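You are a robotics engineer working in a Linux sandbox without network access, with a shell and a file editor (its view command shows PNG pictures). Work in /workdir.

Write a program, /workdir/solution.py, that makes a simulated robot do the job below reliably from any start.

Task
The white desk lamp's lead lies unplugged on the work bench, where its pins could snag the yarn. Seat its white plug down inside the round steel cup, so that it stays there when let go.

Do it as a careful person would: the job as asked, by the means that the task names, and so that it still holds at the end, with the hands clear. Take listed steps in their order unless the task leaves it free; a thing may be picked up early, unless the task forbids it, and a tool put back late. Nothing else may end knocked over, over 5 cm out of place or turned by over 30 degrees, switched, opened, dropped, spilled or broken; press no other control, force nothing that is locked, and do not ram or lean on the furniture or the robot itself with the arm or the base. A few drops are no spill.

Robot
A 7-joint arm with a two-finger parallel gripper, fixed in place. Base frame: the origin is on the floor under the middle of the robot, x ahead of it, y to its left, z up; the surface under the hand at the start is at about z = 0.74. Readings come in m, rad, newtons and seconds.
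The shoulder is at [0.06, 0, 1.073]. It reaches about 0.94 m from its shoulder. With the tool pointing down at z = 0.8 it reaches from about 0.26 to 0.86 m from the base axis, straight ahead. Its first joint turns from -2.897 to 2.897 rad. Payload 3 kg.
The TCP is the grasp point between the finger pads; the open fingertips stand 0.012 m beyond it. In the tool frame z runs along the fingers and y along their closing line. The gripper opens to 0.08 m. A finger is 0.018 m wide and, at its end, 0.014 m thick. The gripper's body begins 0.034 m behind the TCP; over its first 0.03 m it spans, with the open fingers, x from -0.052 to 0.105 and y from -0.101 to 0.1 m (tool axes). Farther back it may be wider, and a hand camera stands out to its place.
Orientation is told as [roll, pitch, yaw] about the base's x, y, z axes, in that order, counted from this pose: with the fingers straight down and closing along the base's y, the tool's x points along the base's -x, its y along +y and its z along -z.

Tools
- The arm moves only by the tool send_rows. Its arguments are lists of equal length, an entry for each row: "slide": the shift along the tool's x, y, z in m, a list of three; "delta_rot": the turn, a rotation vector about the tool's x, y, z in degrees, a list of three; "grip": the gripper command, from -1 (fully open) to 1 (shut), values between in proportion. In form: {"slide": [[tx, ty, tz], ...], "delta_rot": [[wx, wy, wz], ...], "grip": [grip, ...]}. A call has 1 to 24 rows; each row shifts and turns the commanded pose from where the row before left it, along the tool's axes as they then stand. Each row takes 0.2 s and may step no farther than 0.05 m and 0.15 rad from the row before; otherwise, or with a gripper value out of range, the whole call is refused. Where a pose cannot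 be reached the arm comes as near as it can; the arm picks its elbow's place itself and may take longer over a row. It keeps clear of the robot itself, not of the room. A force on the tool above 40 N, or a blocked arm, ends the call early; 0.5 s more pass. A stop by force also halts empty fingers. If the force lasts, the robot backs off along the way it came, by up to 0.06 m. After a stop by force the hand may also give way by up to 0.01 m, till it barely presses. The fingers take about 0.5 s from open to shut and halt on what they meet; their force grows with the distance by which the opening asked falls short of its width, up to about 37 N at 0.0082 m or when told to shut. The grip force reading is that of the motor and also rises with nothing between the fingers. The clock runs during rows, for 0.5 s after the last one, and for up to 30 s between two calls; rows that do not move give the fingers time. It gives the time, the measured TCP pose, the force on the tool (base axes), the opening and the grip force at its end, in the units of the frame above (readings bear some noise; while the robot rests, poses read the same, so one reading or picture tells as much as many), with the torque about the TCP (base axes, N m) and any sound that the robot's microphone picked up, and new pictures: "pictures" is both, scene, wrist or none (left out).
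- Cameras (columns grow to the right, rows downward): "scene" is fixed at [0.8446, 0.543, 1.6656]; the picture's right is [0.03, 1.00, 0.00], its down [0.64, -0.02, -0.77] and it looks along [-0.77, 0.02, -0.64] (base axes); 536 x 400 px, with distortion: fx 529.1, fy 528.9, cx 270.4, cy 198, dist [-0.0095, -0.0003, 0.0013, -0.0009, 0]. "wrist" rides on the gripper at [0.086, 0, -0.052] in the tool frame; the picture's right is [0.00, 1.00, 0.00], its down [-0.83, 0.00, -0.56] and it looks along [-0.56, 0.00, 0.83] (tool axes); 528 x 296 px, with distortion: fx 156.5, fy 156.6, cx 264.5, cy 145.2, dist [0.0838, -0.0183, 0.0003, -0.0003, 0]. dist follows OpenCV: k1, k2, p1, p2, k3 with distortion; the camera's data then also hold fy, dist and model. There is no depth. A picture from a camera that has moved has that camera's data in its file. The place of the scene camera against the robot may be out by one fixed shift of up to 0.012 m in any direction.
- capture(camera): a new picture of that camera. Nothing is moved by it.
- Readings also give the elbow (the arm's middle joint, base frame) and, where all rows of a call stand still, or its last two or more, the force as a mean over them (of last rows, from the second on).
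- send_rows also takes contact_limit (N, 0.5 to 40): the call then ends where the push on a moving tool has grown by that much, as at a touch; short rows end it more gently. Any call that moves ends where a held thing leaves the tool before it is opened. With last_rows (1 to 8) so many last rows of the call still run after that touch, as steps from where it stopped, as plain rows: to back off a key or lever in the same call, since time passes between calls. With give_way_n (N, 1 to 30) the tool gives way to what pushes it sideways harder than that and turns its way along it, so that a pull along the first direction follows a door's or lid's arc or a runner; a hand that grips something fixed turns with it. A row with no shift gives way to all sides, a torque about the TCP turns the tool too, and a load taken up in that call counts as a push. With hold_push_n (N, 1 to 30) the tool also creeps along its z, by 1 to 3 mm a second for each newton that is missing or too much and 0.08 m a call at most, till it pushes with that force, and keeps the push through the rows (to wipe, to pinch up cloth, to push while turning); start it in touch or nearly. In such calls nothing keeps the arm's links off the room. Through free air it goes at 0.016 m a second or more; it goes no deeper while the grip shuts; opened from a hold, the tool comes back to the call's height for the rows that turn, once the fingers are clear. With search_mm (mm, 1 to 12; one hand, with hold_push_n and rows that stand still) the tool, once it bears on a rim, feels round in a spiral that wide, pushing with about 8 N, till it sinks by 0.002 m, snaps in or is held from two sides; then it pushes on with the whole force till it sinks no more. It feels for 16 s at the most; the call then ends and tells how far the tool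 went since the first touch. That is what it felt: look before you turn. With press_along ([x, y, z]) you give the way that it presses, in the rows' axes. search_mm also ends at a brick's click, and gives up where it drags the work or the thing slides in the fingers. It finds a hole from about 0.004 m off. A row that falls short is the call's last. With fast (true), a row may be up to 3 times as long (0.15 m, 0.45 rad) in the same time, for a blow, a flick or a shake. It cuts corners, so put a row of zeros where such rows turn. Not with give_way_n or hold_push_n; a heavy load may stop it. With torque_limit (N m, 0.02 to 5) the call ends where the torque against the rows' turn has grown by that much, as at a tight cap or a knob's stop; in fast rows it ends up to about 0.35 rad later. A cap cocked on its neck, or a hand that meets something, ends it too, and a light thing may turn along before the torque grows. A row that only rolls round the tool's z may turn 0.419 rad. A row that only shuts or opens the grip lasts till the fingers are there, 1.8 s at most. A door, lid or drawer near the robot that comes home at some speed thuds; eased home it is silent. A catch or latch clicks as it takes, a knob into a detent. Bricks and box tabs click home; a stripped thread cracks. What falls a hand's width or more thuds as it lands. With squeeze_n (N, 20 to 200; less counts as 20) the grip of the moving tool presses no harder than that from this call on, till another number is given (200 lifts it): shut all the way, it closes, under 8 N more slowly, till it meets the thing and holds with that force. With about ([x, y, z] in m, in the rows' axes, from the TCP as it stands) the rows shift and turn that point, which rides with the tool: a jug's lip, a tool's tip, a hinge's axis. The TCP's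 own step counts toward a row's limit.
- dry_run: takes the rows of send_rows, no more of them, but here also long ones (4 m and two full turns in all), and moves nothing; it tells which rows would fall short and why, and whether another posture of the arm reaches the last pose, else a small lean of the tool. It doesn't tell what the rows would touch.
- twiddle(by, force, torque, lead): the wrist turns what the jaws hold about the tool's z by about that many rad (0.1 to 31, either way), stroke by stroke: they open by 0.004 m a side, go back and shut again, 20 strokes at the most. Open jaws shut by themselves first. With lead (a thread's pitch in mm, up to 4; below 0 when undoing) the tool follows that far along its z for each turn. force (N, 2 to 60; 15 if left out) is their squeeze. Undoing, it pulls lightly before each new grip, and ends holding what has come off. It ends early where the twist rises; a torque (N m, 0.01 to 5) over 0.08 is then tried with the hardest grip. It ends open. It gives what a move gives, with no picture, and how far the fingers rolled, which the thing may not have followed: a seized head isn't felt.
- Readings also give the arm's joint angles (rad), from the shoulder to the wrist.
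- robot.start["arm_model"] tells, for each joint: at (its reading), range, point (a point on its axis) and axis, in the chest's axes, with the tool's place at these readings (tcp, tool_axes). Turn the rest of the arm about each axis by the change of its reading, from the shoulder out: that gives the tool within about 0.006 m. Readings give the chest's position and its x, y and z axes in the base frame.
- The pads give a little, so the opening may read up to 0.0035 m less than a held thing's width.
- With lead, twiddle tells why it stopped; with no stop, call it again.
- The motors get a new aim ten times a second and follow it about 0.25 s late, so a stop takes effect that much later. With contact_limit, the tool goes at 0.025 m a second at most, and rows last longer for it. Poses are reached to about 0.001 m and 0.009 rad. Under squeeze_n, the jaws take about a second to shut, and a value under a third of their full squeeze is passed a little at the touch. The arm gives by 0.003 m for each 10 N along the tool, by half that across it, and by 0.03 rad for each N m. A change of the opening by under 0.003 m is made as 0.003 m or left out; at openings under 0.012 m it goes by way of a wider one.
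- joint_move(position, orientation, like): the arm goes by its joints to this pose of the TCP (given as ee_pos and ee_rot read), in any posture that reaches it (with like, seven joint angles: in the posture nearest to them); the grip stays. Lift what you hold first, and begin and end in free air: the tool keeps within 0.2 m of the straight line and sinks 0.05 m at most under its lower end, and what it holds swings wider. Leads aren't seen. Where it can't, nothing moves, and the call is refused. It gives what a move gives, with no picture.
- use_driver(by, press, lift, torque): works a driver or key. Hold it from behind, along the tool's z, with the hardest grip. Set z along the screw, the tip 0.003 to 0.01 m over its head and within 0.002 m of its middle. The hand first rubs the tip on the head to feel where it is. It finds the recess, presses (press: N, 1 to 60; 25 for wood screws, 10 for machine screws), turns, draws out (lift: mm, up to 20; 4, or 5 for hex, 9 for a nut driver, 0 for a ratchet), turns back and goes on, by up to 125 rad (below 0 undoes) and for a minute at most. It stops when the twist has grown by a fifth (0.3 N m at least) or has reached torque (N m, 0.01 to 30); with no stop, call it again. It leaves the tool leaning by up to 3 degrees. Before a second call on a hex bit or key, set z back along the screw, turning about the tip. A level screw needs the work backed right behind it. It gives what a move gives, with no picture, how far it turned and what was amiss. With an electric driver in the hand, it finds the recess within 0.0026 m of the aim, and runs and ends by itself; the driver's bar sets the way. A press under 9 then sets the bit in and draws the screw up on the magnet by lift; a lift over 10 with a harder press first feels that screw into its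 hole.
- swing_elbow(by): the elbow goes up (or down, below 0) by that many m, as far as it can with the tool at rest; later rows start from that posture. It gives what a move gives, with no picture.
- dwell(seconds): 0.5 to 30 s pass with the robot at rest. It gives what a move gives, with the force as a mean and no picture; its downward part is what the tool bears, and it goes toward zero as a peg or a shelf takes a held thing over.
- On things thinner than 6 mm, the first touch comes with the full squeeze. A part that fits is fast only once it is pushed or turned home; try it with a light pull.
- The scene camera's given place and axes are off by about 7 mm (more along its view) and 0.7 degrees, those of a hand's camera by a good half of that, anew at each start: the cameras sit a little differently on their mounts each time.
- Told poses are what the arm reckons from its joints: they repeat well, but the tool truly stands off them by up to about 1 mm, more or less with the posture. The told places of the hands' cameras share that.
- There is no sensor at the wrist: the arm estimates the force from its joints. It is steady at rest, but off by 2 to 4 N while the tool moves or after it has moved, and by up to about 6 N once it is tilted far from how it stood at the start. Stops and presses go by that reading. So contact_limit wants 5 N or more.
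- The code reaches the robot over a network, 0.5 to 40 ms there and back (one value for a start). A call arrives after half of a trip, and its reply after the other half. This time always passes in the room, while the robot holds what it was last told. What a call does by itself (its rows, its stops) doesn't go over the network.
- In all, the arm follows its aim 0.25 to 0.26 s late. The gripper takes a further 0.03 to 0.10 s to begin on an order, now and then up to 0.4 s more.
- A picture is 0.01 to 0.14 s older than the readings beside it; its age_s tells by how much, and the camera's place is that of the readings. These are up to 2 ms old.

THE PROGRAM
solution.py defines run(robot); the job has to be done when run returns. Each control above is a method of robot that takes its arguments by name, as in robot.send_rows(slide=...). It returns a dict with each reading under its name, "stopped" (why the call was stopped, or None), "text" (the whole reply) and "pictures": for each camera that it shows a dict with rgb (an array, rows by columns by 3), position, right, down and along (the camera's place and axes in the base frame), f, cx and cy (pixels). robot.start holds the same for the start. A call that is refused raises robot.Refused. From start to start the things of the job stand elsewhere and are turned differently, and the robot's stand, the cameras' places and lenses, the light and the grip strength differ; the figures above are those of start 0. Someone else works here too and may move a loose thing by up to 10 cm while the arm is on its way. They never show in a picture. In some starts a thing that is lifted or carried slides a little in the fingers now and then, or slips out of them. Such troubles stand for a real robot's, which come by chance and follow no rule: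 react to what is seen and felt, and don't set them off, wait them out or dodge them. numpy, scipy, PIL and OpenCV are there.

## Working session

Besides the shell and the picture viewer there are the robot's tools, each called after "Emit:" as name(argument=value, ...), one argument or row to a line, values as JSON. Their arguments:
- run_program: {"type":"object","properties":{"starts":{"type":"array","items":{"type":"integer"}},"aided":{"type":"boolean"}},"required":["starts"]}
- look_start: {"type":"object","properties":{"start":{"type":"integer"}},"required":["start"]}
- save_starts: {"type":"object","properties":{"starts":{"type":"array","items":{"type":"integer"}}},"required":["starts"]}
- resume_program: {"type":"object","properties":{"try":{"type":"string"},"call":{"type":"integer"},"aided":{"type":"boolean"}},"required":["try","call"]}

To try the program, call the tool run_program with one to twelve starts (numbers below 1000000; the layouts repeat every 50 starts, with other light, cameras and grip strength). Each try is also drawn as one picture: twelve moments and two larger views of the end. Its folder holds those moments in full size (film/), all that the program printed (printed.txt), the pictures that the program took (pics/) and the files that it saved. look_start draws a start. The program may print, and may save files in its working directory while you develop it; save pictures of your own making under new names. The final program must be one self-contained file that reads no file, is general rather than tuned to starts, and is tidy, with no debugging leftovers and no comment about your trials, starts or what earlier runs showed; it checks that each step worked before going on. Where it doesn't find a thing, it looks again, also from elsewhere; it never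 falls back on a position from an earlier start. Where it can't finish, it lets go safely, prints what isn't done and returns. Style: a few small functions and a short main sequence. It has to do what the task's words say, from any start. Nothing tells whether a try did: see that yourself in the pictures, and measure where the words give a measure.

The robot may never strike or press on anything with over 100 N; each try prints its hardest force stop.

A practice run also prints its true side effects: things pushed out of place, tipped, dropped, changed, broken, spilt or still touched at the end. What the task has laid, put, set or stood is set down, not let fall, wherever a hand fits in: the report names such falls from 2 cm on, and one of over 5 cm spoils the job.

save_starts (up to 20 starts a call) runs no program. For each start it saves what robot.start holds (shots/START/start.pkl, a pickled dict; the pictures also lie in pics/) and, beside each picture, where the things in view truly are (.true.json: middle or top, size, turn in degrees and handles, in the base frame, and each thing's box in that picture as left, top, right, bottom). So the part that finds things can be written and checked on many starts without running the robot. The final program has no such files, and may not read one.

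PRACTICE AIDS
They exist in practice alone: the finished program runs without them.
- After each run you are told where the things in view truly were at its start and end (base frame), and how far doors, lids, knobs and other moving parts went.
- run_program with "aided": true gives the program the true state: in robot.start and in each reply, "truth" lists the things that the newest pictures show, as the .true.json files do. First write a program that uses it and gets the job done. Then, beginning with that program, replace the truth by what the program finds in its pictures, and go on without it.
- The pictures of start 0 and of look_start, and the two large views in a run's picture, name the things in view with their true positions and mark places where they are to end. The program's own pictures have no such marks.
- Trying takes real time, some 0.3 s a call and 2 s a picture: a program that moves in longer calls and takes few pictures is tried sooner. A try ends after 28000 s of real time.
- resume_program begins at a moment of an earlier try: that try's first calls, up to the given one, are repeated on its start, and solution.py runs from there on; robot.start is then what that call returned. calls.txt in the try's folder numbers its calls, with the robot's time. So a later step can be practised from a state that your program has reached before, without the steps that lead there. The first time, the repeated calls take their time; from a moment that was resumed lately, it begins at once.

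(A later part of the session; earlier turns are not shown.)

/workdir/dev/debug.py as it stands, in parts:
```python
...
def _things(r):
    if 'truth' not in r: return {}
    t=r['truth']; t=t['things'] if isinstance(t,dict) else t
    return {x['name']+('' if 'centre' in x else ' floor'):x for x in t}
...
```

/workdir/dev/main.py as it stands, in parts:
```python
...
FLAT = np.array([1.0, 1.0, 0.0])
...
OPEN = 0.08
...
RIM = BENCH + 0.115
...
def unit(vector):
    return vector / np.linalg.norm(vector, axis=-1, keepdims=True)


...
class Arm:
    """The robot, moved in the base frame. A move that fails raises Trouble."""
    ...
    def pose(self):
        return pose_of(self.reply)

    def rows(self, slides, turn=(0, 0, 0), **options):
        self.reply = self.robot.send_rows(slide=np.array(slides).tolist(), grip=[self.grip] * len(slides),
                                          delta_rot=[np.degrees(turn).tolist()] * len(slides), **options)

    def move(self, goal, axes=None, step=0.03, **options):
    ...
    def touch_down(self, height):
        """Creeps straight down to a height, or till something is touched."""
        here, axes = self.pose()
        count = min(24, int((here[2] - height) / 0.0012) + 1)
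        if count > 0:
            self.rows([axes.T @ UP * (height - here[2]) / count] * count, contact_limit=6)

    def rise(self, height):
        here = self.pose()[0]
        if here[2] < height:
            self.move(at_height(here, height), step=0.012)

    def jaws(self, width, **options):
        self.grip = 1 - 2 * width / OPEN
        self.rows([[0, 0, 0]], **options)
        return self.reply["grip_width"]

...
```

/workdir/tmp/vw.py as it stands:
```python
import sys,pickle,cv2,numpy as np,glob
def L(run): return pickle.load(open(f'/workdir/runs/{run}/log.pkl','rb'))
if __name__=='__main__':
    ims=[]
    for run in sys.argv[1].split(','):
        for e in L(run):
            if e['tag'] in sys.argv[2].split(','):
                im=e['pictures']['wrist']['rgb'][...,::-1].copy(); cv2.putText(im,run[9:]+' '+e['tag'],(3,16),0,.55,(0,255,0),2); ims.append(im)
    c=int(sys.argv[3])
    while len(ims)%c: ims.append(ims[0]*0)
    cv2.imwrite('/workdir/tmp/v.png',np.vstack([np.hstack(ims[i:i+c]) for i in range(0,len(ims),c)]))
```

Emit:
run_program(
  starts=[5,55,100,4,13,18,22,26,28,51],
  aided=true,
)

```text
start 5: the program ran to its end; ended at 105 s after 74 calls; force stops 0; side effects: none; picture: runs/026_start5/film.png
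truly, at the start (base frame, m): desk lamp plug middle [0.11, 0.784, 0.761], turned 2.0 degrees; steel cup top [0.115, 0.661, 0.744], turned 4.0 degrees
truly, at the end (base frame, m): desk lamp plug middle [0.117, 0.656, 0.798], turned -43.0 degrees; steel cup top [0.117, 0.663, 0.744], turned 4.0 degrees; steel cup middle [0.117, 0.663, 0.798], turned 4.0 degrees; desk lamp cord middle [0.161, 0.751, 0.771]; desk lamp middle [0.026, 0.946, 0.968], turned -84.0 degrees; desk lamp switch middle [0.103, 0.908, 0.762], slid to -0.0 (shut 0.0, open 0.002); woven sample middle [-0.148, 0.777, 0.741], its own corners [[-0.256, 0.671, 0.742], [-0.039, 0.676, 0.741], [-0.043, 0.876, 0.741], [-0.26, 0.871, 0.741]], 100% lying open; yarn scale tare button middle [-0.085, 0.934, 0.759], slid to -0.0 (shut 0.0, open 0.002)
truly, parts that move: desk lamp switch slides from 0 (shut) to 2 (open) mm: -0 at the start, -0 to -0 on the way, -0 at the end; yarn scale tare button slides from 0 (shut) to 2 (open) mm: -0 at the start, -0 to -0 on the way, -0 at the end
The plug is seated in the cup.

start 55: the program ran to its end; ended at 101 s after 74 calls; force stops 0; side effects: none; picture: runs/026_start55/film.png
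truly, at the start (base frame, m): desk lamp plug middle [0.11, 0.784, 0.761], turned 2.0 degrees
truly, at the end (base frame, m): desk lamp plug middle [0.097, 0.635, 0.798], turned -8.0 degrees; steel cup middle [0.1, 0.643, 0.798], turned 4.0 degrees; desk lamp cord middle [0.183, 0.746, 0.767]; desk lamp switch middle [0.111, 0.912, 0.762], slid to -0.0 (shut 0.0, open 0.002); woven sample middle [-0.148, 0.777, 0.741], its own corners [[-0.256, 0.671, 0.742], [-0.039, 0.676, 0.741], [-0.043, 0.876, 0.741], [-0.26, 0.871, 0.741]], 100% lying open; desk lamp middle [0.032, 0.947, 0.968], turned -81.0 degrees; yarn scale tare button middle [-0.085, 0.934, 0.759], slid to -0.0 (shut 0.0, open 0.002)
truly, parts that move: yarn scale tare button slides from 0 (shut) to 2 (open) mm: -0 at the start, -0 to -0 on the way, -0 at the end; desk lamp switch slides from 0 (shut) to 2 (open) mm: -0 at the start, -0 to -0 on the way, -0 at the end
Trouble: the cup did not arrive
The plug is seated in the cup.

start 100: the program ran to its end; ended at 114 s after 78 calls; force stops 0; side effects: none; picture: runs/026_start100/film.png
truly, at the start (base frame, m): desk lamp plug middle [0.11, 0.739, 0.761], turned 1.0 degrees; steel cup top [0.145, 0.645, 0.744], turned -174.0 degrees
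truly, at the end (base frame, m): desk lamp plug middle [0.156, 0.643, 0.797], turned 100.0 degrees; steel cup middle [0.148, 0.642, 0.798], turned -174.0 degrees; desk lamp cord middle [0.13, 0.745, 0.783]; desk lamp middle [0.033, 0.904, 0.968], turned -100.0 degrees; desk lamp switch middle [0.096, 0.845, 0.762], slid to -0.0 (shut 0.0, open 0.002); yarn scale tare button middle [-0.085, 0.884, 0.759], slid to -0.0 (shut 0.0, open 0.002); woven sample middle [-0.148, 0.727, 0.741], its own corners [[-0.256, 0.621, 0.742], [-0.039, 0.626, 0.741], [-0.043, 0.826, 0.741], [-0.26, 0.821, 0.741]], 100% lying open
truly, parts that move: yarn scale tare button slides from 0 (shut) to 2 (open) mm: -0 at the start, -0 to -0 on the way, -0 at the end; desk lamp switch slides from 0 (shut) to 2 (open) mm: -0 at the start, -0 to -0 on the way, -0 at the end
The plug is seated in the cup.

start 4: the program ran to its end; ended at 52 s after 39 calls; force stops 0; side effects: none; picture: runs/026_start4/film.png
truly, at the start (base frame, m): desk lamp plug middle [0.11, 0.784, 0.761], turned 2.0 degrees; steel cup middle [0.074, 0.552, 0.798], turned -1.0 degrees
truly, at the end (base frame, m): desk lamp plug middle [0.081, 0.551, 0.792], turned 73.0 degrees; steel cup middle [0.074, 0.552, 0.798], turned -1.0 degrees; desk lamp cord middle [0.136, 0.73, 0.783]; woven sample middle [-0.148, 0.777, 0.741], its own corners [[-0.256, 0.671, 0.742], [-0.039, 0.676, 0.741], [-0.043, 0.876, 0.741], [-0.26, 0.871, 0.741]], 100% lying open; desk lamp switch middle [0.104, 0.907, 0.762], slid to -0.0 (shut 0.0, open 0.002); desk lamp middle [0.032, 0.954, 0.968], turned -91.0 degrees; yarn scale tare button middle [-0.085, 0.934, 0.759], slid to -0.0 (shut 0.0, open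 0.002); pencil middle [-0.285, 0.75, 0.744], turned 88.0 degrees
truly, parts that move: yarn scale tare button slides from 0 (shut) to 2 (open) mm: -0 at the start, -0 to -0 on the way, -0 at the end; desk lamp switch slides from 0 (shut) to 2 (open) mm: -0 at the start, -0 to -0 on the way, -0 at the end
The plug is seated in the cup.

start 13: the program ran to its end; ended at 53 s after 41 calls; force stops 0; side effects: none; picture: runs/026_start13/film.png
truly, at the start (base frame, m): desk lamp plug middle [0.11, 0.784, 0.761], turned 2.0 degrees; steel cup middle [0.039, 0.58, 0.798], turned 93.0 degrees
truly, at the end (base frame, m): desk lamp plug middle [0.046, 0.577, 0.792], turned 53.0 degrees; steel cup middle [0.04, 0.579, 0.798], turned 90.0 degrees; desk lamp cord middle [0.128, 0.745, 0.781]; woven sample middle [-0.148, 0.777, 0.741], its own corners [[-0.256, 0.671, 0.742], [-0.039, 0.676, 0.741], [-0.043, 0.876, 0.741], [-0.26, 0.871, 0.741]], 100% lying open; desk lamp middle [0.022, 0.942, 0.968], turned -82.0 degrees; pencil middle [-0.285, 0.75, 0.744], turned 88.0 degrees
truly, parts that move: yarn scale tare button slides from 0 (shut) to 2 (open) mm: -0 at the start, -0 to -0 on the way, -0 at the end; desk lamp switch slides from 0 (shut) to 2 (open) mm: -0 at the start, -0 to -0 on the way, -0 at the end
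The plug is seated in the cup.

start 18: the program ran to its end; ended at 57 s after 41 calls; force stops 0; side effects: none; picture: runs/026_start18/film.png
truly, at the start (base frame, m): desk lamp plug middle [0.16, 0.784, 0.761], turned 2.0 degrees; steel cup middle [0.023, 0.583, 0.798], turned 159.0 degrees
truly, at the end (base frame, m): desk lamp plug middle [0.029, 0.58, 0.792], turned 56.0 degrees; steel cup middle [0.023, 0.583, 0.798], turned 158.0 degrees; desk lamp cord middle [0.132, 0.736, 0.782]; woven sample middle [-0.098, 0.777, 0.741], its own corners [[-0.206, 0.671, 0.742], [0.011, 0.676, 0.741], [0.007, 0.876, 0.741], [-0.21, 0.871, 0.741]], 100% lying open; pencil middle [-0.235, 0.75, 0.744], turned 88.0 degrees; desk lamp switch middle [0.141, 0.897, 0.762], slid to -0.0 (shut 0.0, open 0.002); desk lamp middle [0.073, 0.949, 0.968], turned -95.0 degrees; yarn scale tare button middle [-0.035, 0.934, 0.759], slid to -0.0 (shut 0.0, open 0.002); tool drawer middle [-0.182, 0.586, 0.626], slid to 0.0 (shut 0.0, open 0.3); old warp slip middle [-0.325, 0.715, 0.74], its own corners [[-0.392, 0.683, 0.74], [-0.265, 0.672, 0.74], [-0.258, 0.747, 0.74], [-0.385, 0.758, 0.74]], 100% lying open
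truly, parts that move: yarn scale tare button slides from 0 (shut) to 2 (open) mm: -0 at the start, -0 to -0 on the way, -0 at the end; desk lamp switch slides from 0 (shut) to 2 (open) mm: -0 at the start, -0 to -0 on the way, -0 at the end; tool drawer slides from 0 (shut) to 300 (open) mm: 0 at the start, 0 to 0 on the way, 0 at the end
The plug is seated in the cup.

start 22: the program ran to its end; ended at 56 s after 41 calls; force stops 0; side effects: none; picture: runs/026_start22/film.png
truly, at the start (base frame, m): desk lamp plug middle [0.11, 0.834, 0.761], turned 2.0 degrees; steel cup top [0.006, 0.5, 0.744], turned -8.0 degrees
truly, at the end (base frame, m): desk lamp plug middle [0.013, 0.5, 0.792], turned 76.0 degrees; steel cup top [0.006, 0.5, 0.744], turned -9.0 degrees; steel cup middle [0.006, 0.5, 0.798], turned -9.0 degrees; desk lamp cord middle [0.071, 0.681, 0.783]; woven sample middle [-0.148, 0.827, 0.741], its own corners [[-0.256, 0.721, 0.742], [-0.039, 0.726, 0.741], [-0.043, 0.926, 0.741], [-0.26, 0.921, 0.741]], 100% lying open; tool drawer middle [-0.232, 0.636, 0.626], slid to 0.0 (shut 0.0, open 0.3); desk lamp switch middle [0.063, 0.926, 0.762], slid to -0.0 (shut 0.0, open 0.002); pencil middle [-0.285, 0.8, 0.744], turned 88.0 degrees
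truly, parts that move: yarn scale tare button slides from 0 (shut) to 2 (open) mm: -0 at the start, -0 to -0 on the way, -0 at the end; desk lamp switch slides from 0 (shut) to 2 (open) mm: -0 at the start, -0 to -0 on the way, -0 at the end; tool drawer slides from 0 (shut) to 300 (open) mm: 0 at the start, 0 to 0 on the way, 0 at the end
The plug is seated in the cup.

start 26: the program ran to its end; ended at 55 s after 39 calls; force stops 0; side effects: none; picture: runs/026_start26/film.png
truly, at the start (base frame, m): desk lamp plug middle [0.16, 0.784, 0.761], turned 2.0 degrees; steel cup middle [0.065, 0.451, 0.798], turned 23.0 degrees
truly, at the end (base frame, m): desk lamp plug middle [0.072, 0.45, 0.794], turned 71.0 degrees; steel cup middle [0.065, 0.451, 0.798], turned 23.0 degrees; desk lamp cord middle [0.13, 0.631, 0.784]; woven sample middle [-0.098, 0.777, 0.741], its own corners [[-0.206, 0.671, 0.742], [0.011, 0.676, 0.741], [0.007, 0.876, 0.741], [-0.21, 0.871, 0.741]], 100% lying open; tool drawer middle [-0.182, 0.586, 0.626], slid to 0.0 (shut 0.0, open 0.3); desk lamp switch middle [0.115, 0.887, 0.762], slid to -0.0 (shut 0.0, open 0.002); pencil middle [-0.235, 0.75, 0.744], turned 88.0 degrees
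truly, parts that move: yarn scale tare button slides from 0 (shut) to 2 (open) mm: -0 at the start, -0 to -0 on the way, -0 at the end; desk lamp switch slides from 0 (shut) to 2 (open) mm: -0 at the start, -0 to -0 on the way, -0 at the end; tool drawer slides from 0 (shut) to 300 (open) mm: 0 at the start, 0 to 0 on the way, 0 at the end
The plug is seated in the cup.

start 28: the program ran to its end; ended at 53 s after 39 calls; force stops 0; side effects: none; picture: runs/026_start28/film.png
truly, at the start (base frame, m): desk lamp plug middle [0.11, 0.784, 0.761], turned 2.0 degrees; steel cup top [0.023, 0.482, 0.744], turned 144.0 degrees; steel cup middle [0.023, 0.482, 0.798], turned 144.0 degrees
truly, at the end (base frame, m): desk lamp plug middle [0.03, 0.481, 0.794], turned 72.0 degrees; steel cup middle [0.023, 0.482, 0.798], turned 144.0 degrees; desk lamp cord middle [0.093, 0.662, 0.783]; woven sample middle [-0.148, 0.777, 0.741], its own corners [[-0.256, 0.671, 0.742], [-0.039, 0.676, 0.741], [-0.043, 0.876, 0.741], [-0.26, 0.871, 0.741]], 100% lying open; desk lamp switch middle [0.08, 0.885, 0.762], slid to -0.0 (shut 0.0, open 0.002); pencil middle [-0.285, 0.75, 0.744], turned 88.0 degrees; desk lamp middle [0.034, 0.958, 0.968], turned -115.0 degrees
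truly, parts that move: yarn scale tare button slides from 0 (shut) to 2 (open) mm: -0 at the start, -0 to -0 on the way, -0 at the end; desk lamp switch slides from 0 (shut) to 2 (open) mm: -0 at the start, -0 to -0 on the way, -0 at the end
The plug is seated in the cup.

start 51: the program ran to its end; ended at 110 s after 73 calls; force stops 0; side effects: none; picture: runs/026_start51/film.png
truly, at the start (base frame, m): desk lamp plug middle [0.06, 0.834, 0.761], turned 2.0 degrees; steel cup top [-0.007, 0.749, 0.744], turned -178.0 degrees
truly, at the end (base frame, m): desk lamp plug middle [-0.007, 0.739, 0.799], turned -62.0 degrees; steel cup top [-0.005, 0.745, 0.744], turned -179.0 degrees; steel cup middle [-0.005, 0.745, 0.798], turned -179.0 degrees; desk lamp cord middle [0.066, 0.814, 0.773]; desk lamp middle [-0.028, 0.995, 0.968], turned -85.0 degrees; desk lamp switch middle [0.048, 0.955, 0.762], slid to -0.0 (shut 0.0, open 0.002); woven sample middle [-0.198, 0.827, 0.741], its own corners [[-0.306, 0.721, 0.742], [-0.089, 0.726, 0.741], [-0.093, 0.926, 0.741], [-0.31, 0.921, 0.741]], 100% lying open; yarn scale tare button middle [-0.135, 0.984, 0.759], slid to -0.0 (shut 0.0, open 0.002); pencil middle [-0.335, 0.8, 0.744], turned 88.0 degrees; yarn scale middle [-0.19, 1.07, 0.749], turned 0.0 degrees
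truly, parts that move: yarn scale tare button slides from 0 (shut) to 2 (open) mm: -0 at the start, -0 to -0 on the way, -0 at the end; desk lamp switch slides from 0 (shut) to 2 (open) mm: -0 at the start, -0 to -0 on the way, -0 at the end; tool drawer slides from 0 (shut) to 300 (open) mm: 0 at the start, 0 to 0 on the way, 0 at the end
The plug is seated in the cup.
```

```bash
cd /workdir; cat runs/026_start55/dbg.txt; cat runs/026_start55/calls.txt | cut -c1-160 | tail -45
```

```text
#0 start t=0.0 tcp [0.3611, 0.3177, 1.1188] plug [0.11, 0.784, 0.761] 15 cup None None
     find_plug err mm [-4.6  1.5  5. ]
     find_cup [0.1211 0.6648 0.855 ]
#1 get_ready t=3.6 tcp [0.0865, 0.4598, 1.0801] plug [0.11, 0.784, 0.761] 15 cup [0.115 0.661 0.798] 0
#2 survey t=5.1 tcp [0.0864, 0.4587, 1.0801] plug [0.11, 0.784, 0.761] 15 cup [0.115 0.661 0.798] 0
     find_cup err mm [ 0.2 -1.9]
     find_plug None
#3 survey t=6.7 tcp [0.0864, 0.4587, 1.0802] plug [0.11, 0.784, 0.761] 15 cup [0.115 0.661 0.798] 0
     find_plug err mm [-5.4  1.9  5. ]
#4 look_at_cup t=10.2 tcp [0.1122, 0.6287, 0.9641] plug [0.11, 0.784, 0.761] 15 cup [0.115 0.661 0.798] 0
     find_cup err mm [-0.2 -0.5]
#5 shift_cup t=12.0 tcp [0.1142, 0.6487, 0.9004] plug [0.11, 0.784, 0.761] 15 cup [0.115 0.661 0.798] 0
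     find_cup err mm [0.2 0.2]
    ! touch_down shift_cup t 22.6 [0.0952, 0.5591, 0.8443] F [0.8, 0.1, -0.6] w 0.068 stopped in row 4: the force on the tool changed by as much as was aske 
#6 look_at_cup t=29.6 tcp [0.0929, 0.5288, 0.9648] plug [0.11, 0.784, 0.761] 15 cup [0.096 0.565 0.798] 0
     find_cup err mm [ 0.8 -0.5]
#7 survey t=31.8 tcp [0.0863, 0.4597, 1.0789] plug [0.11, 0.784, 0.761] 15 cup [0.096 0.565 0.798] 0
     find_cup err mm [ 0.8 -1.4]
     find_plug err mm [-1.2 -1.5  5. ]
#8 look_at_plug t=35.5 tcp [0.1386, 0.6545, 0.9551] plug [0.11, 0.784, 0.761] 15 cup [0.096 0.565 0.798] 0
     find_plug err mm [-0.6  0.9  5. ]
     find_cup None
#9 aim_plug t=55.2 tcp [0.1027, 0.5798, 0.9812] plug [0.097, 0.566, 0.91] 85 cup [0.096 0.565 0.798] 0
     find_hanging_plug err mm [-8.1  1.7 -1.7]
     find_cup err mm [0.1 0.3]
#10 aim_plug t=56.9 tcp [0.1095, 0.577, 0.9776] plug [0.102, 0.563, 0.906] 84 cup [0.096 0.565 0.798] 0
     find_hanging_plug err mm [-7.7  2.4 -1.6]
     find_cup err mm [-0.1  0.5]
#11 aim_plug t=58.9 tcp [0.1112, 0.5768, 0.9637] plug [0.101, 0.564, 0.892] 82 cup [0.096 0.565 0.798] 0
     find_hanging_plug err mm [-7.6  2.2 -0.9]
     find_cup err mm [0.3 0.6]
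#12 lower_plug t=61.7 tcp [0.1135, 0.576, 0.9465] plug [0.103, 0.564, 0.875] 81 cup [0.096 0.565 0.798] 0
     find_cup err mm [ 0.3 -0.3]
     find_hanging_plug err mm [-7.8  1.6 -1.1]
#13 lower_plug t=63.9 tcp [0.1135, 0.5756, 0.9343] plug [0.103, 0.563, 0.863] 81 cup [0.096 0.565 0.798] 0
     find_cup err mm [ 0.6 -0.1]
     find_hanging_plug err mm [-7.6  2.1 -0.7]
#14 lower_plug t=66.0 tcp [0.1146, 0.5755, 0.9221] plug [0.104, 0.563, 0.851] 81 cup [0.096 0.565 0.798] 0
     find_cup err mm [0.1 1. ]
     find_hanging_plug err mm [-7.6  2.   0.9]
#15 lower_plug t=68.1 tcp [0.1139, 0.5755, 0.9099] plug [0.103, 0.563, 0.839] 81 cup [0.096 0.565 0.798] 0
     find_cup err mm [0.1 0.8]
     find_hanging_plug err mm [-7.6  2.1  6.9]
#16 look_into_cup t=75.7 tcp [0.0995, 0.606, 0.9399] plug [0.103, 0.566, 0.792] 86 cup [0.096 0.565 0.798] 0
     find_cup err mm [0.1 0.6]
     way out 45
#17 look_at_cup t=78.6 tcp [0.0936, 0.5357, 0.9645] plug [0.103, 0.566, 0.792] 86 cup [0.096 0.565 0.798] 0
     find_cup err mm [1.  0.1]
#18 shift_cup t=81.2 tcp [0.0886, 0.5569, 0.8998] plug [0.103, 0.566, 0.792] 86 cup [0.096 0.565 0.798] 0
     find_cup err mm [-0.3 -0.1]
    ! touch_down shift_cup t 92.0 [0.115, 0.6579, 0.8457] F [1.9, -2.0, 1.9] w 0.0695 stopped in row 5: the force on the tool changed by as much as was aske 
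#19 look_at_cup t=99.3 tcp [0.1128, 0.6292, 0.9657] plug [0.097, 0.635, 0.798] 70 cup [0.1   0.643 0.798] 0
     find_cup err mm [0.4 0. ]
>>> Trouble: the cup did not arrive
#20 look_into_cup t=101.1 tcp [0.0984, 0.6061, 0.9394] plug [0.097, 0.635, 0.798] 70 cup [0.1   0.643 0.798] 0
     find_cup err mm [ 0.5 -0. ]
     way out -68
>>> The plug is seated in the cup.
30 44.4 s send_rows
31 45.3 s send_rows
32 46.0 s send_rows
33 46.9 s send_rows
34 48.4 s send_rows
35 49.9 s send_rows
36 52.6 s send_rows
37 54.5 s send_rows
38 55.2 s send_rows
39 56.2 s send_rows
40 56.9 s send_rows
41 58.2 s send_rows
42 58.9 s send_rows
43 59.7 s send_rows
44 61.0 s send_rows
45 61.7 s send_rows
46 63.1 s send_rows
47 63.9 s send_rows
48 65.3 s send_rows
49 66.0 s send_rows
50 67.4 s send_rows
51 68.1 s send_rows
52 70.8 s send_rows
53 71.7 s send_rows
54 72.6 s send_rows
55 73.9 s send_rows
56 75.0 s send_rows
57 75.7 s send_rows
58 76.8 s send_rows
59 77.9 s send_rows
60 78.6 s send_rows
61 80.5 s send_rows
62 81.2 s send_rows
63 84.4 s send_rows
64 85.5 s send_rows
65 86.2 s send_rows
66 90.6 s send_rows
67 92.0 s send_rows
68 92.9 s send_rows
69 95.4 s send_rows
70 96.9 s send_rows
71 98.6 s send_rows
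72 99.3 s send_rows
73 100.4 s send_rows
74 101.1 s send_rows
```

View /workdir/runs/026_start55/film.png

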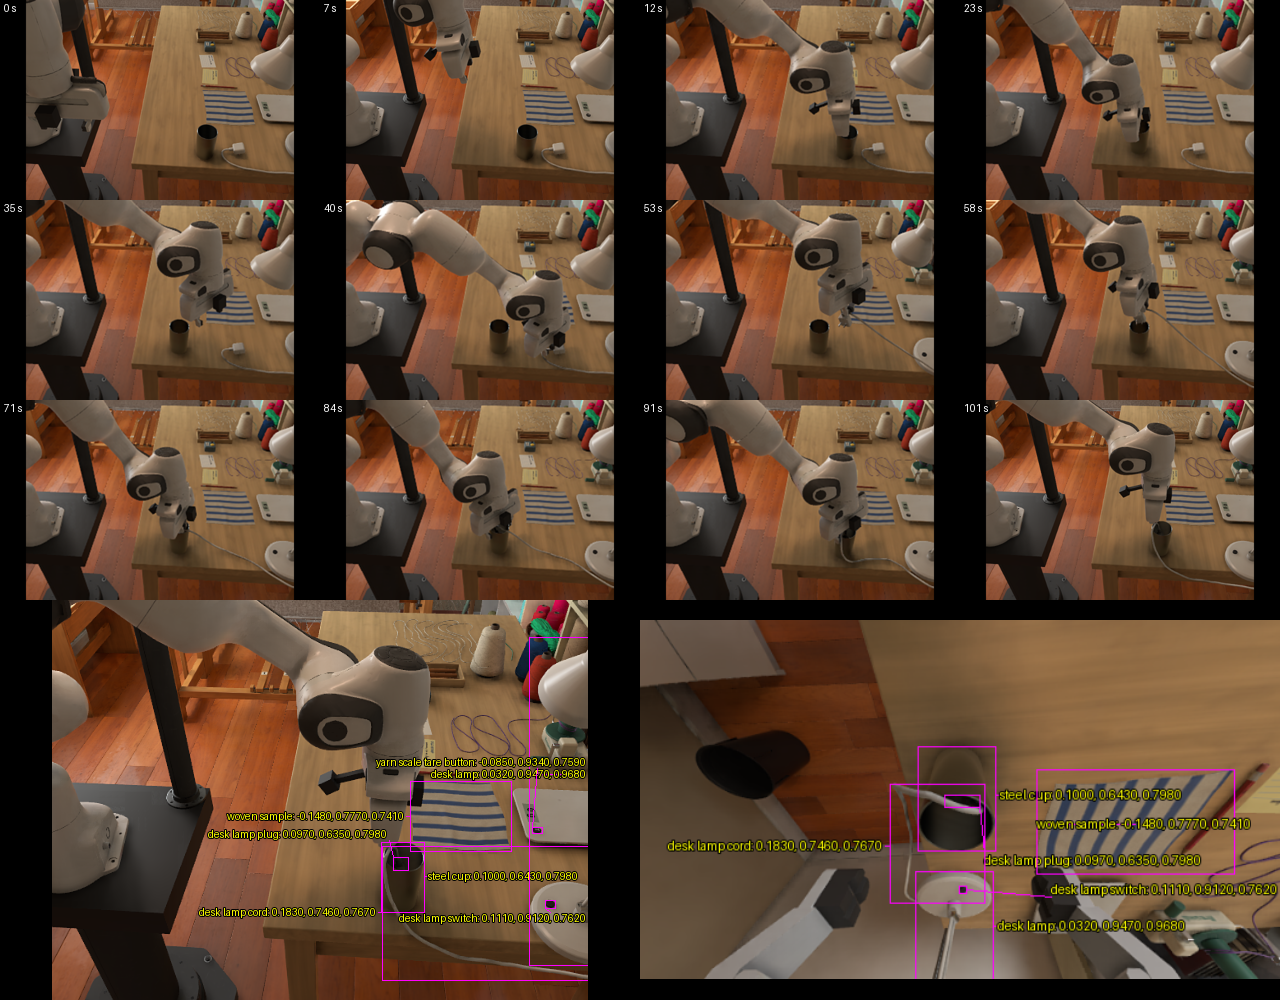

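```bash
cd /workdir; ls runs/026_start55/film dev tmp | head -120; cat tmp/vi.py; grep -h -o '"name": "desk lamp"[^}]*' shots/*/pics/*.true.json shots/*/*.true.json 2>/dev/null | head -8; ls shots/0 shots/0/*
```

```text
dev:
debug.py
exp2.py
exp3.py
exp_range.py
main.py
main_v1.py
vis.py

runs/026_start55/film:
00_0s.png
01_7s.png
02_12s.png
03_23s.png
04_35s.png
05_40s.png
06_53s.png
07_58s.png
08_71s.png
09_84s.png
10_91s.png
11_101s.png

tmp:
all.png
col.py
cup1.py
fg.png
fg.py
fg2.py
fg3.py
fp.py
fp2.py
glob1.py
hang.py
hg1.py
hg2.py
hg3.py
lamp.py
m0.png
m12.png
pins.py
pl1.py
r15
sc.py
sc1.py
scene.png
seat.py
v.png
vi.py
vw.py
wrist.png
z.png
z2.png
import sys,pickle,cv2,numpy as np
# usage: vi.py cols scale run:i,j,k run:i,j
c=int(sys.argv[1]); sc=float(sys.argv[2]); ims=[]
for a in sys.argv[3:]:
    run,idx=a.split(':'); L=pickle.load(open(f'/workdir/runs/{run}/log.pkl','rb'))
    for i in idx.split(','):
        e=L[int(i)]; im=e['pictures']['wrist']['rgb'][...,::-1].copy(); im=cv2.resize(im,None,fx=sc,fy=sc,interpolation=cv2.INTER_CUBIC)
        cv2.putText(im,run[9:]+' #'+i+' '+e['tag'],(3,16),0,.55,(0,255,0),2); ims.append(im)
while len(ims)%c: ims.append(ims[0]*0)
cv2.imwrite('/workdir/tmp/v.png',np.vstack([np.hstack(ims[i:i+c]) for i in range(0,len(ims),c)]))
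shots/0/start.pkl

shots/0:
pics
start.pkl

shots/0/pics:
000_scene.json
000_scene.png
000_scene.true.json
000_wrist.json
000_wrist.png
000_wrist.true.json
```

```bash
cd /workdir; cat tmp/lamp.py; python tmp/lamp.py 2>&1 | tail -30; cat dev/exp3.py; python tmp/vi.py 2 1.3 026_start55:16,18,19,20
```

```text
import sys; sys.path.insert(0,'/workdir/tmp'); sys.path.insert(0,'/workdir/dev')
from vw import L
import numpy as np
for run in ['016_start0','016_start6']:
    print(run)
    for e in L(run):
        T=e['truth']
        print('  ',e['tag'],e['ee_pos'],[(k[5:],T[k]['centre'],T[k].get('yaw')) for k in ('desk lamp','desk lamp switch','desk lamp cord') if k in T])
    print([ (k,v) for k,v in L(run)[2]['truth'].items() if 'lamp' in k])
   hang [0.0879, 0.5437, 0.9898] [('lamp', [0.02, 0.889, 0.968], -77.0), ('lamp switch', [0.1, 0.86, 0.762], None), ('lamp cord', [0.146, 0.712, 0.868], None)]
   z0.970 [0.0933, 0.5409, 0.9704] [('lamp', [0.02, 0.889, 0.968], -77.0), ('lamp switch', [0.1, 0.86, 0.762], None), ('lamp cord', [0.144, 0.709, 0.849], None)]
   z0.955 [0.0936, 0.5411, 0.9552] [('lamp', [0.02, 0.889, 0.968], -77.0), ('lamp switch', [0.1, 0.86, 0.762], None), ('lamp cord', [0.14, 0.708, 0.835], None)]
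   z0.940 [0.0933, 0.5414, 0.9395] [('lamp', [0.02, 0.889, 0.968], -77.0), ('lamp switch', [0.1, 0.86, 0.762], None), ('lamp cord', [0.136, 0.708, 0.823], None)]
   z0.925 [0.0934, 0.5404, 0.9254] [('lamp', [0.02, 0.889, 0.968], -77.0), ('lamp switch', [0.1, 0.86, 0.762], None), ('lamp cord', [0.136, 0.706, 0.811], None)]
   z0.910 [0.0932, 0.5403, 0.9096] [('lamp', [0.02, 0.889, 0.968], -77.0), ('lamp switch', [0.1, 0.86, 0.762], None), ('lamp cord', [0.132, 0.708, 0.801], None)]
   z0.875 [0.0927, 0.5407, 0.8748] [('lamp', [0.02, 0.889, 0.968], -77.0), ('lamp switch', [0.1, 0.86, 0.762], None), ('lamp cord', [0.126, 0.711, 0.783], None)]
   check [0.0918, 0.5738, 0.934] [('lamp', [0.02, 0.889, 0.968], -77.0), ('lamp switch', [0.1, 0.86, 0.762], None), ('lamp cord', [0.127, 0.712, 0.782], None)]
   back look [0.0838, 0.4646, 0.9695] [('lamp switch', [0.1, 0.86, 0.762], None), ('lamp cord', [0.127, 0.712, 0.782], None)]
   back near [0.0849, 0.5139, 0.8843] [('lamp', [0.02, 0.889, 0.968], -77.0), ('lamp switch', [0.1, 0.86, 0.762], None), ('lamp cord', [0.127, 0.712, 0.782], None)]
   back moved [0.1446, 0.6452, 0.8454] [('lamp', [0.02, 0.889, 0.968], -77.0), ('lamp switch', [0.1, 0.86, 0.762], None), ('lamp cord', [0.132, 0.767, 0.783], None)]
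   back after [0.1427, 0.5851, 0.9703] [('lamp', [0.02, 0.889, 0.968], -77.0), ('lamp switch', [0.1, 0.86, 0.762], None), ('lamp cord', [0.132, 0.767, 0.781], None)]
[('desk lamp plug', {'name': 'desk lamp plug', 'centre': [0.11, 0.739, 0.761], 'size': [0.036, 0.04, 0.043], 'yaw': 1.0, 'tilt': 4, 'foot_top_z': [0.739, 0.784]}), ('desk lamp', {'name': 'desk lamp', 'centre': [0.07, 0.901, 0.968], 'size': [0.17, 0.374, 0.456], 'yaw': 0.0, 'tilt': 0, 'foot_top_z': [0.74, 1.196]}), ('desk lamp cord', {'name': 'desk lamp cord', 'centre': [0.155, 0.89, 0.747], 'corners': [[0.113, 1.102, 0.744], [0.07, 1.091, 0.747], [0.113, 0.681, 0.769], [0.148, 0.692, 0.754]], 'top_z': 0.771})]
016_start6
   start [0.1523, 0.519, 1.0719] []
   survey [0.315, 0.3338, 1.1197] []
   plug look [0.4786, 0.3492, 1.0021] [('lamp', [0.722, 0.623, 0.968], -45.0), ('lamp cord', [0.774, 0.555, 0.745], None)]
   hover [0.5657, 0.3581, 0.9537] [('lamp', [0.722, 0.623, 0.968], -45.0), ('lamp switch', [0.806, 0.641, 0.762], None), ('lamp cord', [0.774, 0.555, 0.745], None)]
   near [0.6227, 0.4141, 0.8055] [('lamp', [0.722, 0.623, 0.968], -45.0), ('lamp switch', [0.806, 0.641, 0.762], None), ('lamp cord', [0.774, 0.555, 0.745], None)]
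   pinched [0.6225, 0.4162, 0.755] [('lamp', [0.722, 0.623, 0.968], -45.0), ('lamp switch', [0.806, 0.641, 0.762], None), ('lamp cord', [0.771, 0.553, 0.745], None)]
   lifted [0.5379, 0.3721, 0.9949] [('lamp', [0.689, 0.642, 0.968], -106.0), ('lamp switch', [0.745, 0.577, 0.762], None), ('lamp cord', [0.696, 0.455, 0.87], None)]
   hang [0.3032, 0.5654, 0.9899] [('lamp', [0.703, 0.662, 0.968], -179.0), ('lamp switch', [0.657, 0.59, 0.762], None), ('lamp cord', [0.478, 0.523, 0.867], None)]
   z0.970 [0.2989, 0.561, 0.971] [('lamp', [0.703, 0.662, 0.968], -179.0), ('lamp switch', [0.657, 0.59, 0.762], None), ('lamp cord', [0.474, 0.527, 0.85], None)]
   z0.955 [0.2996, 0.5592, 0.9547] [('lamp', [0.703, 0.662, 0.968], -179.0), ('lamp switch', [0.657, 0.59, 0.762], None), ('lamp cord', [0.474, 0.532, 0.836], None)]
   z0.940 [0.2998, 0.5595, 0.9396] [('lamp', [0.703, 0.662, 0.968], -179.0), ('lamp switch', [0.657, 0.59, 0.762], None), ('lamp cord', [0.474, 0.536, 0.825], None)]
   z0.925 [0.2996, 0.5609, 0.9252] [('lamp', [0.703, 0.662, 0.968], -179.0), ('lamp switch', [0.657, 0.59, 0.762], None), ('lamp cord', [0.475, 0.54, 0.816], None)]
   z0.910 [0.3001, 0.5602, 0.91] [('lamp', [0.703, 0.662, 0.968], -179.0), ('lamp switch', [0.657, 0.59, 0.762], None), ('lamp cord', [0.475, 0.54, 0.804], None)]
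   z0.875 [0.2995, 0.5598, 0.8752] [('lamp', [0.703, 0.662, 0.968], -179.0), ('lamp switch', [0.657, 0.59, 0.762], None), ('lamp cord', [0.476, 0.545, 0.784], None)]
   check [0.3321, 0.5685, 0.9346] [('lamp', [0.703, 0.662, 0.968], -179.0), ('lamp switch', [0.657, 0.59, 0.762], None), ('lamp cord', [0.478, 0.544, 0.783], None)]
[('desk lamp plug', {'name': 'desk lamp plug', 'centre': [0.632, 0.477, 0.761], 'size': [0.036, 0.04, 0.043], 'yaw': -43.0, 'tilt': 15, 'foot_top_z': [0.735, 0.787]}), ('desk lamp', {'name': 'desk lamp', 'centre': [0.722, 0.623, 0.968], 'size': [0.17, 0.374, 0.456], 'yaw': -45.0, 'tilt': 0, 'foot_top_z': [0.74, 1.196]}), ('desk lamp cord', {'name': 'desk lamp cord', 'centre': [0.774, 0.555, 0.745], 'corners': [[0.894, 0.735, 0.744], [0.856, 0.757, 0.747], [0.595, 0.432, 0.757], [0.629, 0.417, 0.744]], 'top_z': 0.764})]

def run(robot):
    arm=Arm(robot); arm.grip=1-2*0.026/OPEN
    def show(t):
        r=arm.reply; print(t,r['ee_pos'],r['wrist_force'],r['joint angles'],str(r.get('stopped'))[:40],_things(r).get('desk lamp',{}).get('centre'))
    show('start')
    arm.touch_down(BENCH+0.011); show('1')
    arm.rows([[0,0,0]],pictures='both'); show('pic')
    arm.touch_down(BENCH+0.011); show('2')
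    arm.touch_down(BENCH+0.011); show('3')
    arm.rows([[0,0,0]],pictures='both'); show('pic')
```

View /workdir/tmp/v.png

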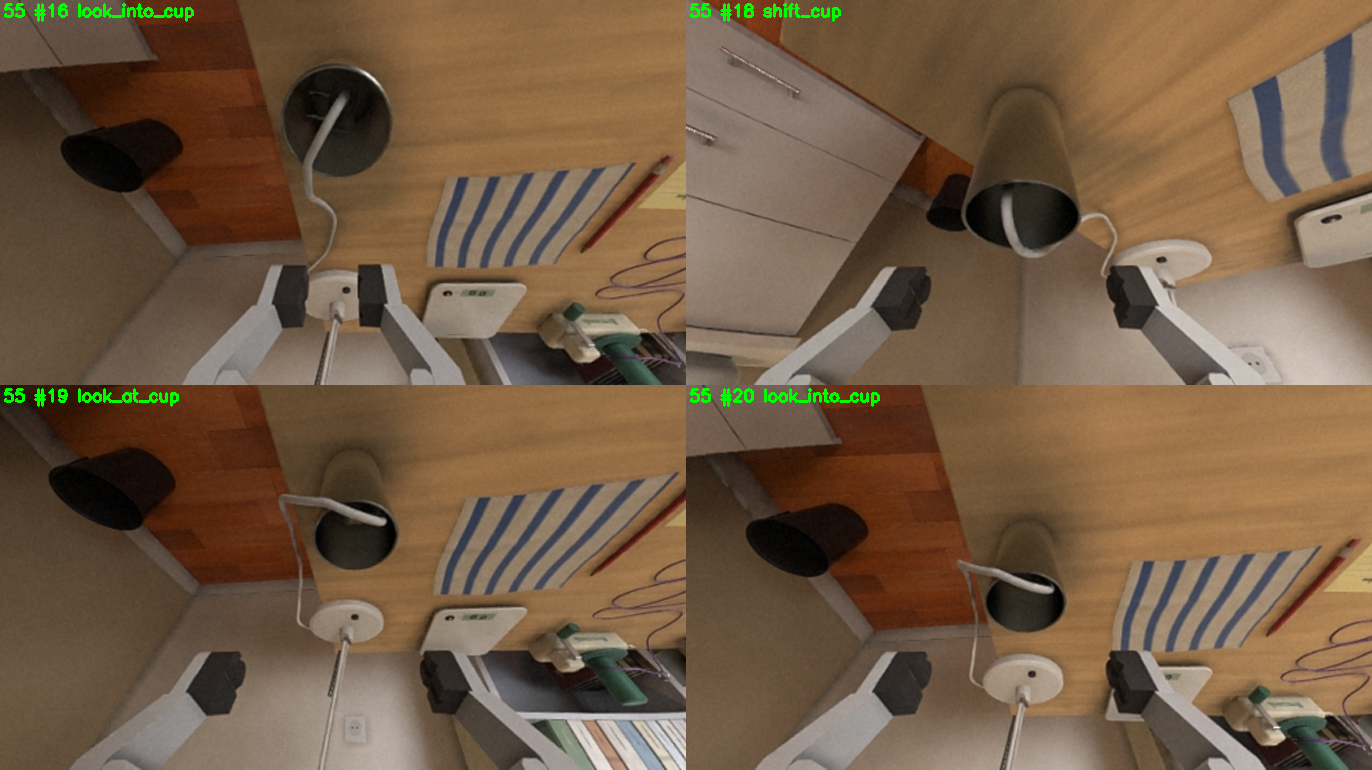

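```bash
cd /workdir; cat > dev/exp4.py <<'EOF'

def run(robot):
    arm=Arm(robot); arm.grip=1.0
    ims=[]
    def show(t):
        arm.rows([[0,0,0]],pictures='both'); r=arm.reply; T=_things(r)
        _print(t,r['ee_pos'],r['wrist_force'],r['grip_width'],[(k,T[k].get('centre',T[k].get('top')),T[k].get('tilt')) for k in T if 'cup' in k or 'plug' in k])
        w=r['pictures']['wrist']['rgb'][...,::-1]; s=r['pictures']['scene']['rgb'][...,::-1][200:400,250:536]
        s=cv2.resize(s,None,fx=296/200,fy=296/200); im=np.hstack([w[:,100:430],s]).copy(); cv2.putText(im,t,(3,16),0,.55,(0,255,0),2); ims.append(im)
    side=arm.pose()[1][:,0]; side=unit(side*FLAT)
    show('gripped')
    here=arm.pose()[0]; spot=np.array([0.115,0.659,0.844])
    for k in (1,2,3):
        arm.move(here+(spot-here)*k/3,step=0.006); show('carry%d'%k)
    arm.touch_down(0.84); show('down')
    arm.jaws(OPEN,squeeze_n=200); show('open')
    for k in range(3):
        arm.move(arm.pose()[0]+0.025*side,step=0.008); show('back%d'%k)
    arm.rise(RIM+0.05); show('up')
    cv2.imwrite('seq.png',np.vstack([np.hstack(ims[i:i+2]) for i in range(0,len(ims),2)]))
EOF
cat dev/main.py dev/debug.py dev/exp4.py > solution.py
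```

```text
(no output)
```

Emit:
resume_program(
  try="026_start55",
  call=65,
  aided=true,
)

```text
start 55: the program ran to its end; ended at 107 s after 19 calls; force stops 0; side effects: none; picture: runs/027_start55/film.png
truly, at the start (base frame, m): desk lamp plug middle [0.11, 0.784, 0.761], turned 2.0 degrees
truly, at the end (base frame, m): desk lamp plug middle [0.102, 0.634, 0.799], turned -25.0 degrees; steel cup middle [0.107, 0.641, 0.798], turned -13.0 degrees; desk lamp cord middle [0.183, 0.744, 0.774]; woven sample middle [-0.148, 0.777, 0.741], its own corners [[-0.256, 0.671, 0.742], [-0.039, 0.676, 0.741], [-0.043, 0.876, 0.741], [-0.26, 0.871, 0.741]], 100% lying open; desk lamp switch middle [0.111, 0.912, 0.762], slid to -0.0 (shut 0.0, open 0.002); desk lamp middle [0.032, 0.947, 0.968], turned -81.0 degrees; yarn scale tare button middle [-0.085, 0.934, 0.759], slid to -0.0 (shut 0.0, open 0.002); pencil middle [-0.285, 0.75, 0.744], turned 88.0 degrees
truly, parts that move: yarn scale tare button slides from 0 (shut) to 2 (open) mm: -0 at the start, -0 to -0 on the way, -0 at the end; desk lamp switch slides from 0 (shut) to 2 (open) mm: -0 at the start, -0 to -0 on the way, -0 at the end
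gripped [0.0957, 0.5647, 0.8435] [0.5, -1.6, -2.3] 0.0695 [('desk lamp plug', [0.103, 0.566, 0.796], 86), ('steel cup', [0.096, 0.565, 0.801], 0)]
carry1 [0.1022, 0.5961, 0.844] [1.0, -1.0, -2.8] 0.0695 [('desk lamp plug', [0.109, 0.593, 0.797], 82), ('steel cup', [0.103, 0.597, 0.802], 1)]
carry2 [0.1089, 0.6274, 0.8437] [-0.1, -1.5, -2.7] 0.0695 [('desk lamp plug', [0.112, 0.62, 0.8], 77), ('steel cup', [0.11, 0.628, 0.801], 1)]
carry3 [0.1146, 0.6589, 0.8439] [-1.7, -2.1, -0.8] 0.0695 [('desk lamp plug', [0.114, 0.649, 0.797], 83), ('steel cup', [0.112, 0.655, 0.798], 0)]
down [0.1146, 0.6587, 0.8439] [-1.1, -2.0, -0.8] 0.0695 [('desk lamp plug', [0.114, 0.649, 0.797], 83), ('steel cup', [0.112, 0.655, 0.798], 0)]
open [0.1146, 0.6587, 0.8437] [-1.3, -1.8, -1.4] 0.0796 [('desk lamp plug', [0.115, 0.648, 0.799], 81), ('steel cup', [0.112, 0.655, 0.798], 0)]
back0 [0.0967, 0.6413, 0.8441] [-0.7, -0.6, 0.2] 0.0796 [('desk lamp plug', [0.107, 0.641, 0.798], 72), ('steel cup', [0.111, 0.649, 0.798], 0)]
back1 [0.0798, 0.6241, 0.8436] [-0.8, 0.3, 0.2] 0.0796 [('desk lamp plug', [0.102, 0.634, 0.799], 71), ('steel cup floor', [0.107, 0.641, 0.744], None), ('steel cup', [0.107, 0.641, 0.798], 0)]
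back2 [0.0618, 0.6058, 0.8442] [1.2, -0.1, 0.0] 0.0796 [('desk lamp plug', [0.102, 0.634, 0.799], 71), ('steel cup floor', [0.107, 0.641, 0.744], None), ('steel cup', [0.107, 0.641, 0.798], 0)]
up [0.0616, 0.6059, 0.9041] [-0.4, 0.7, 1.4] 0.0796 [('desk lamp plug', [0.102, 0.634, 0.799], 71), ('steel cup', [0.107, 0.641, 0.798], 0)]
```

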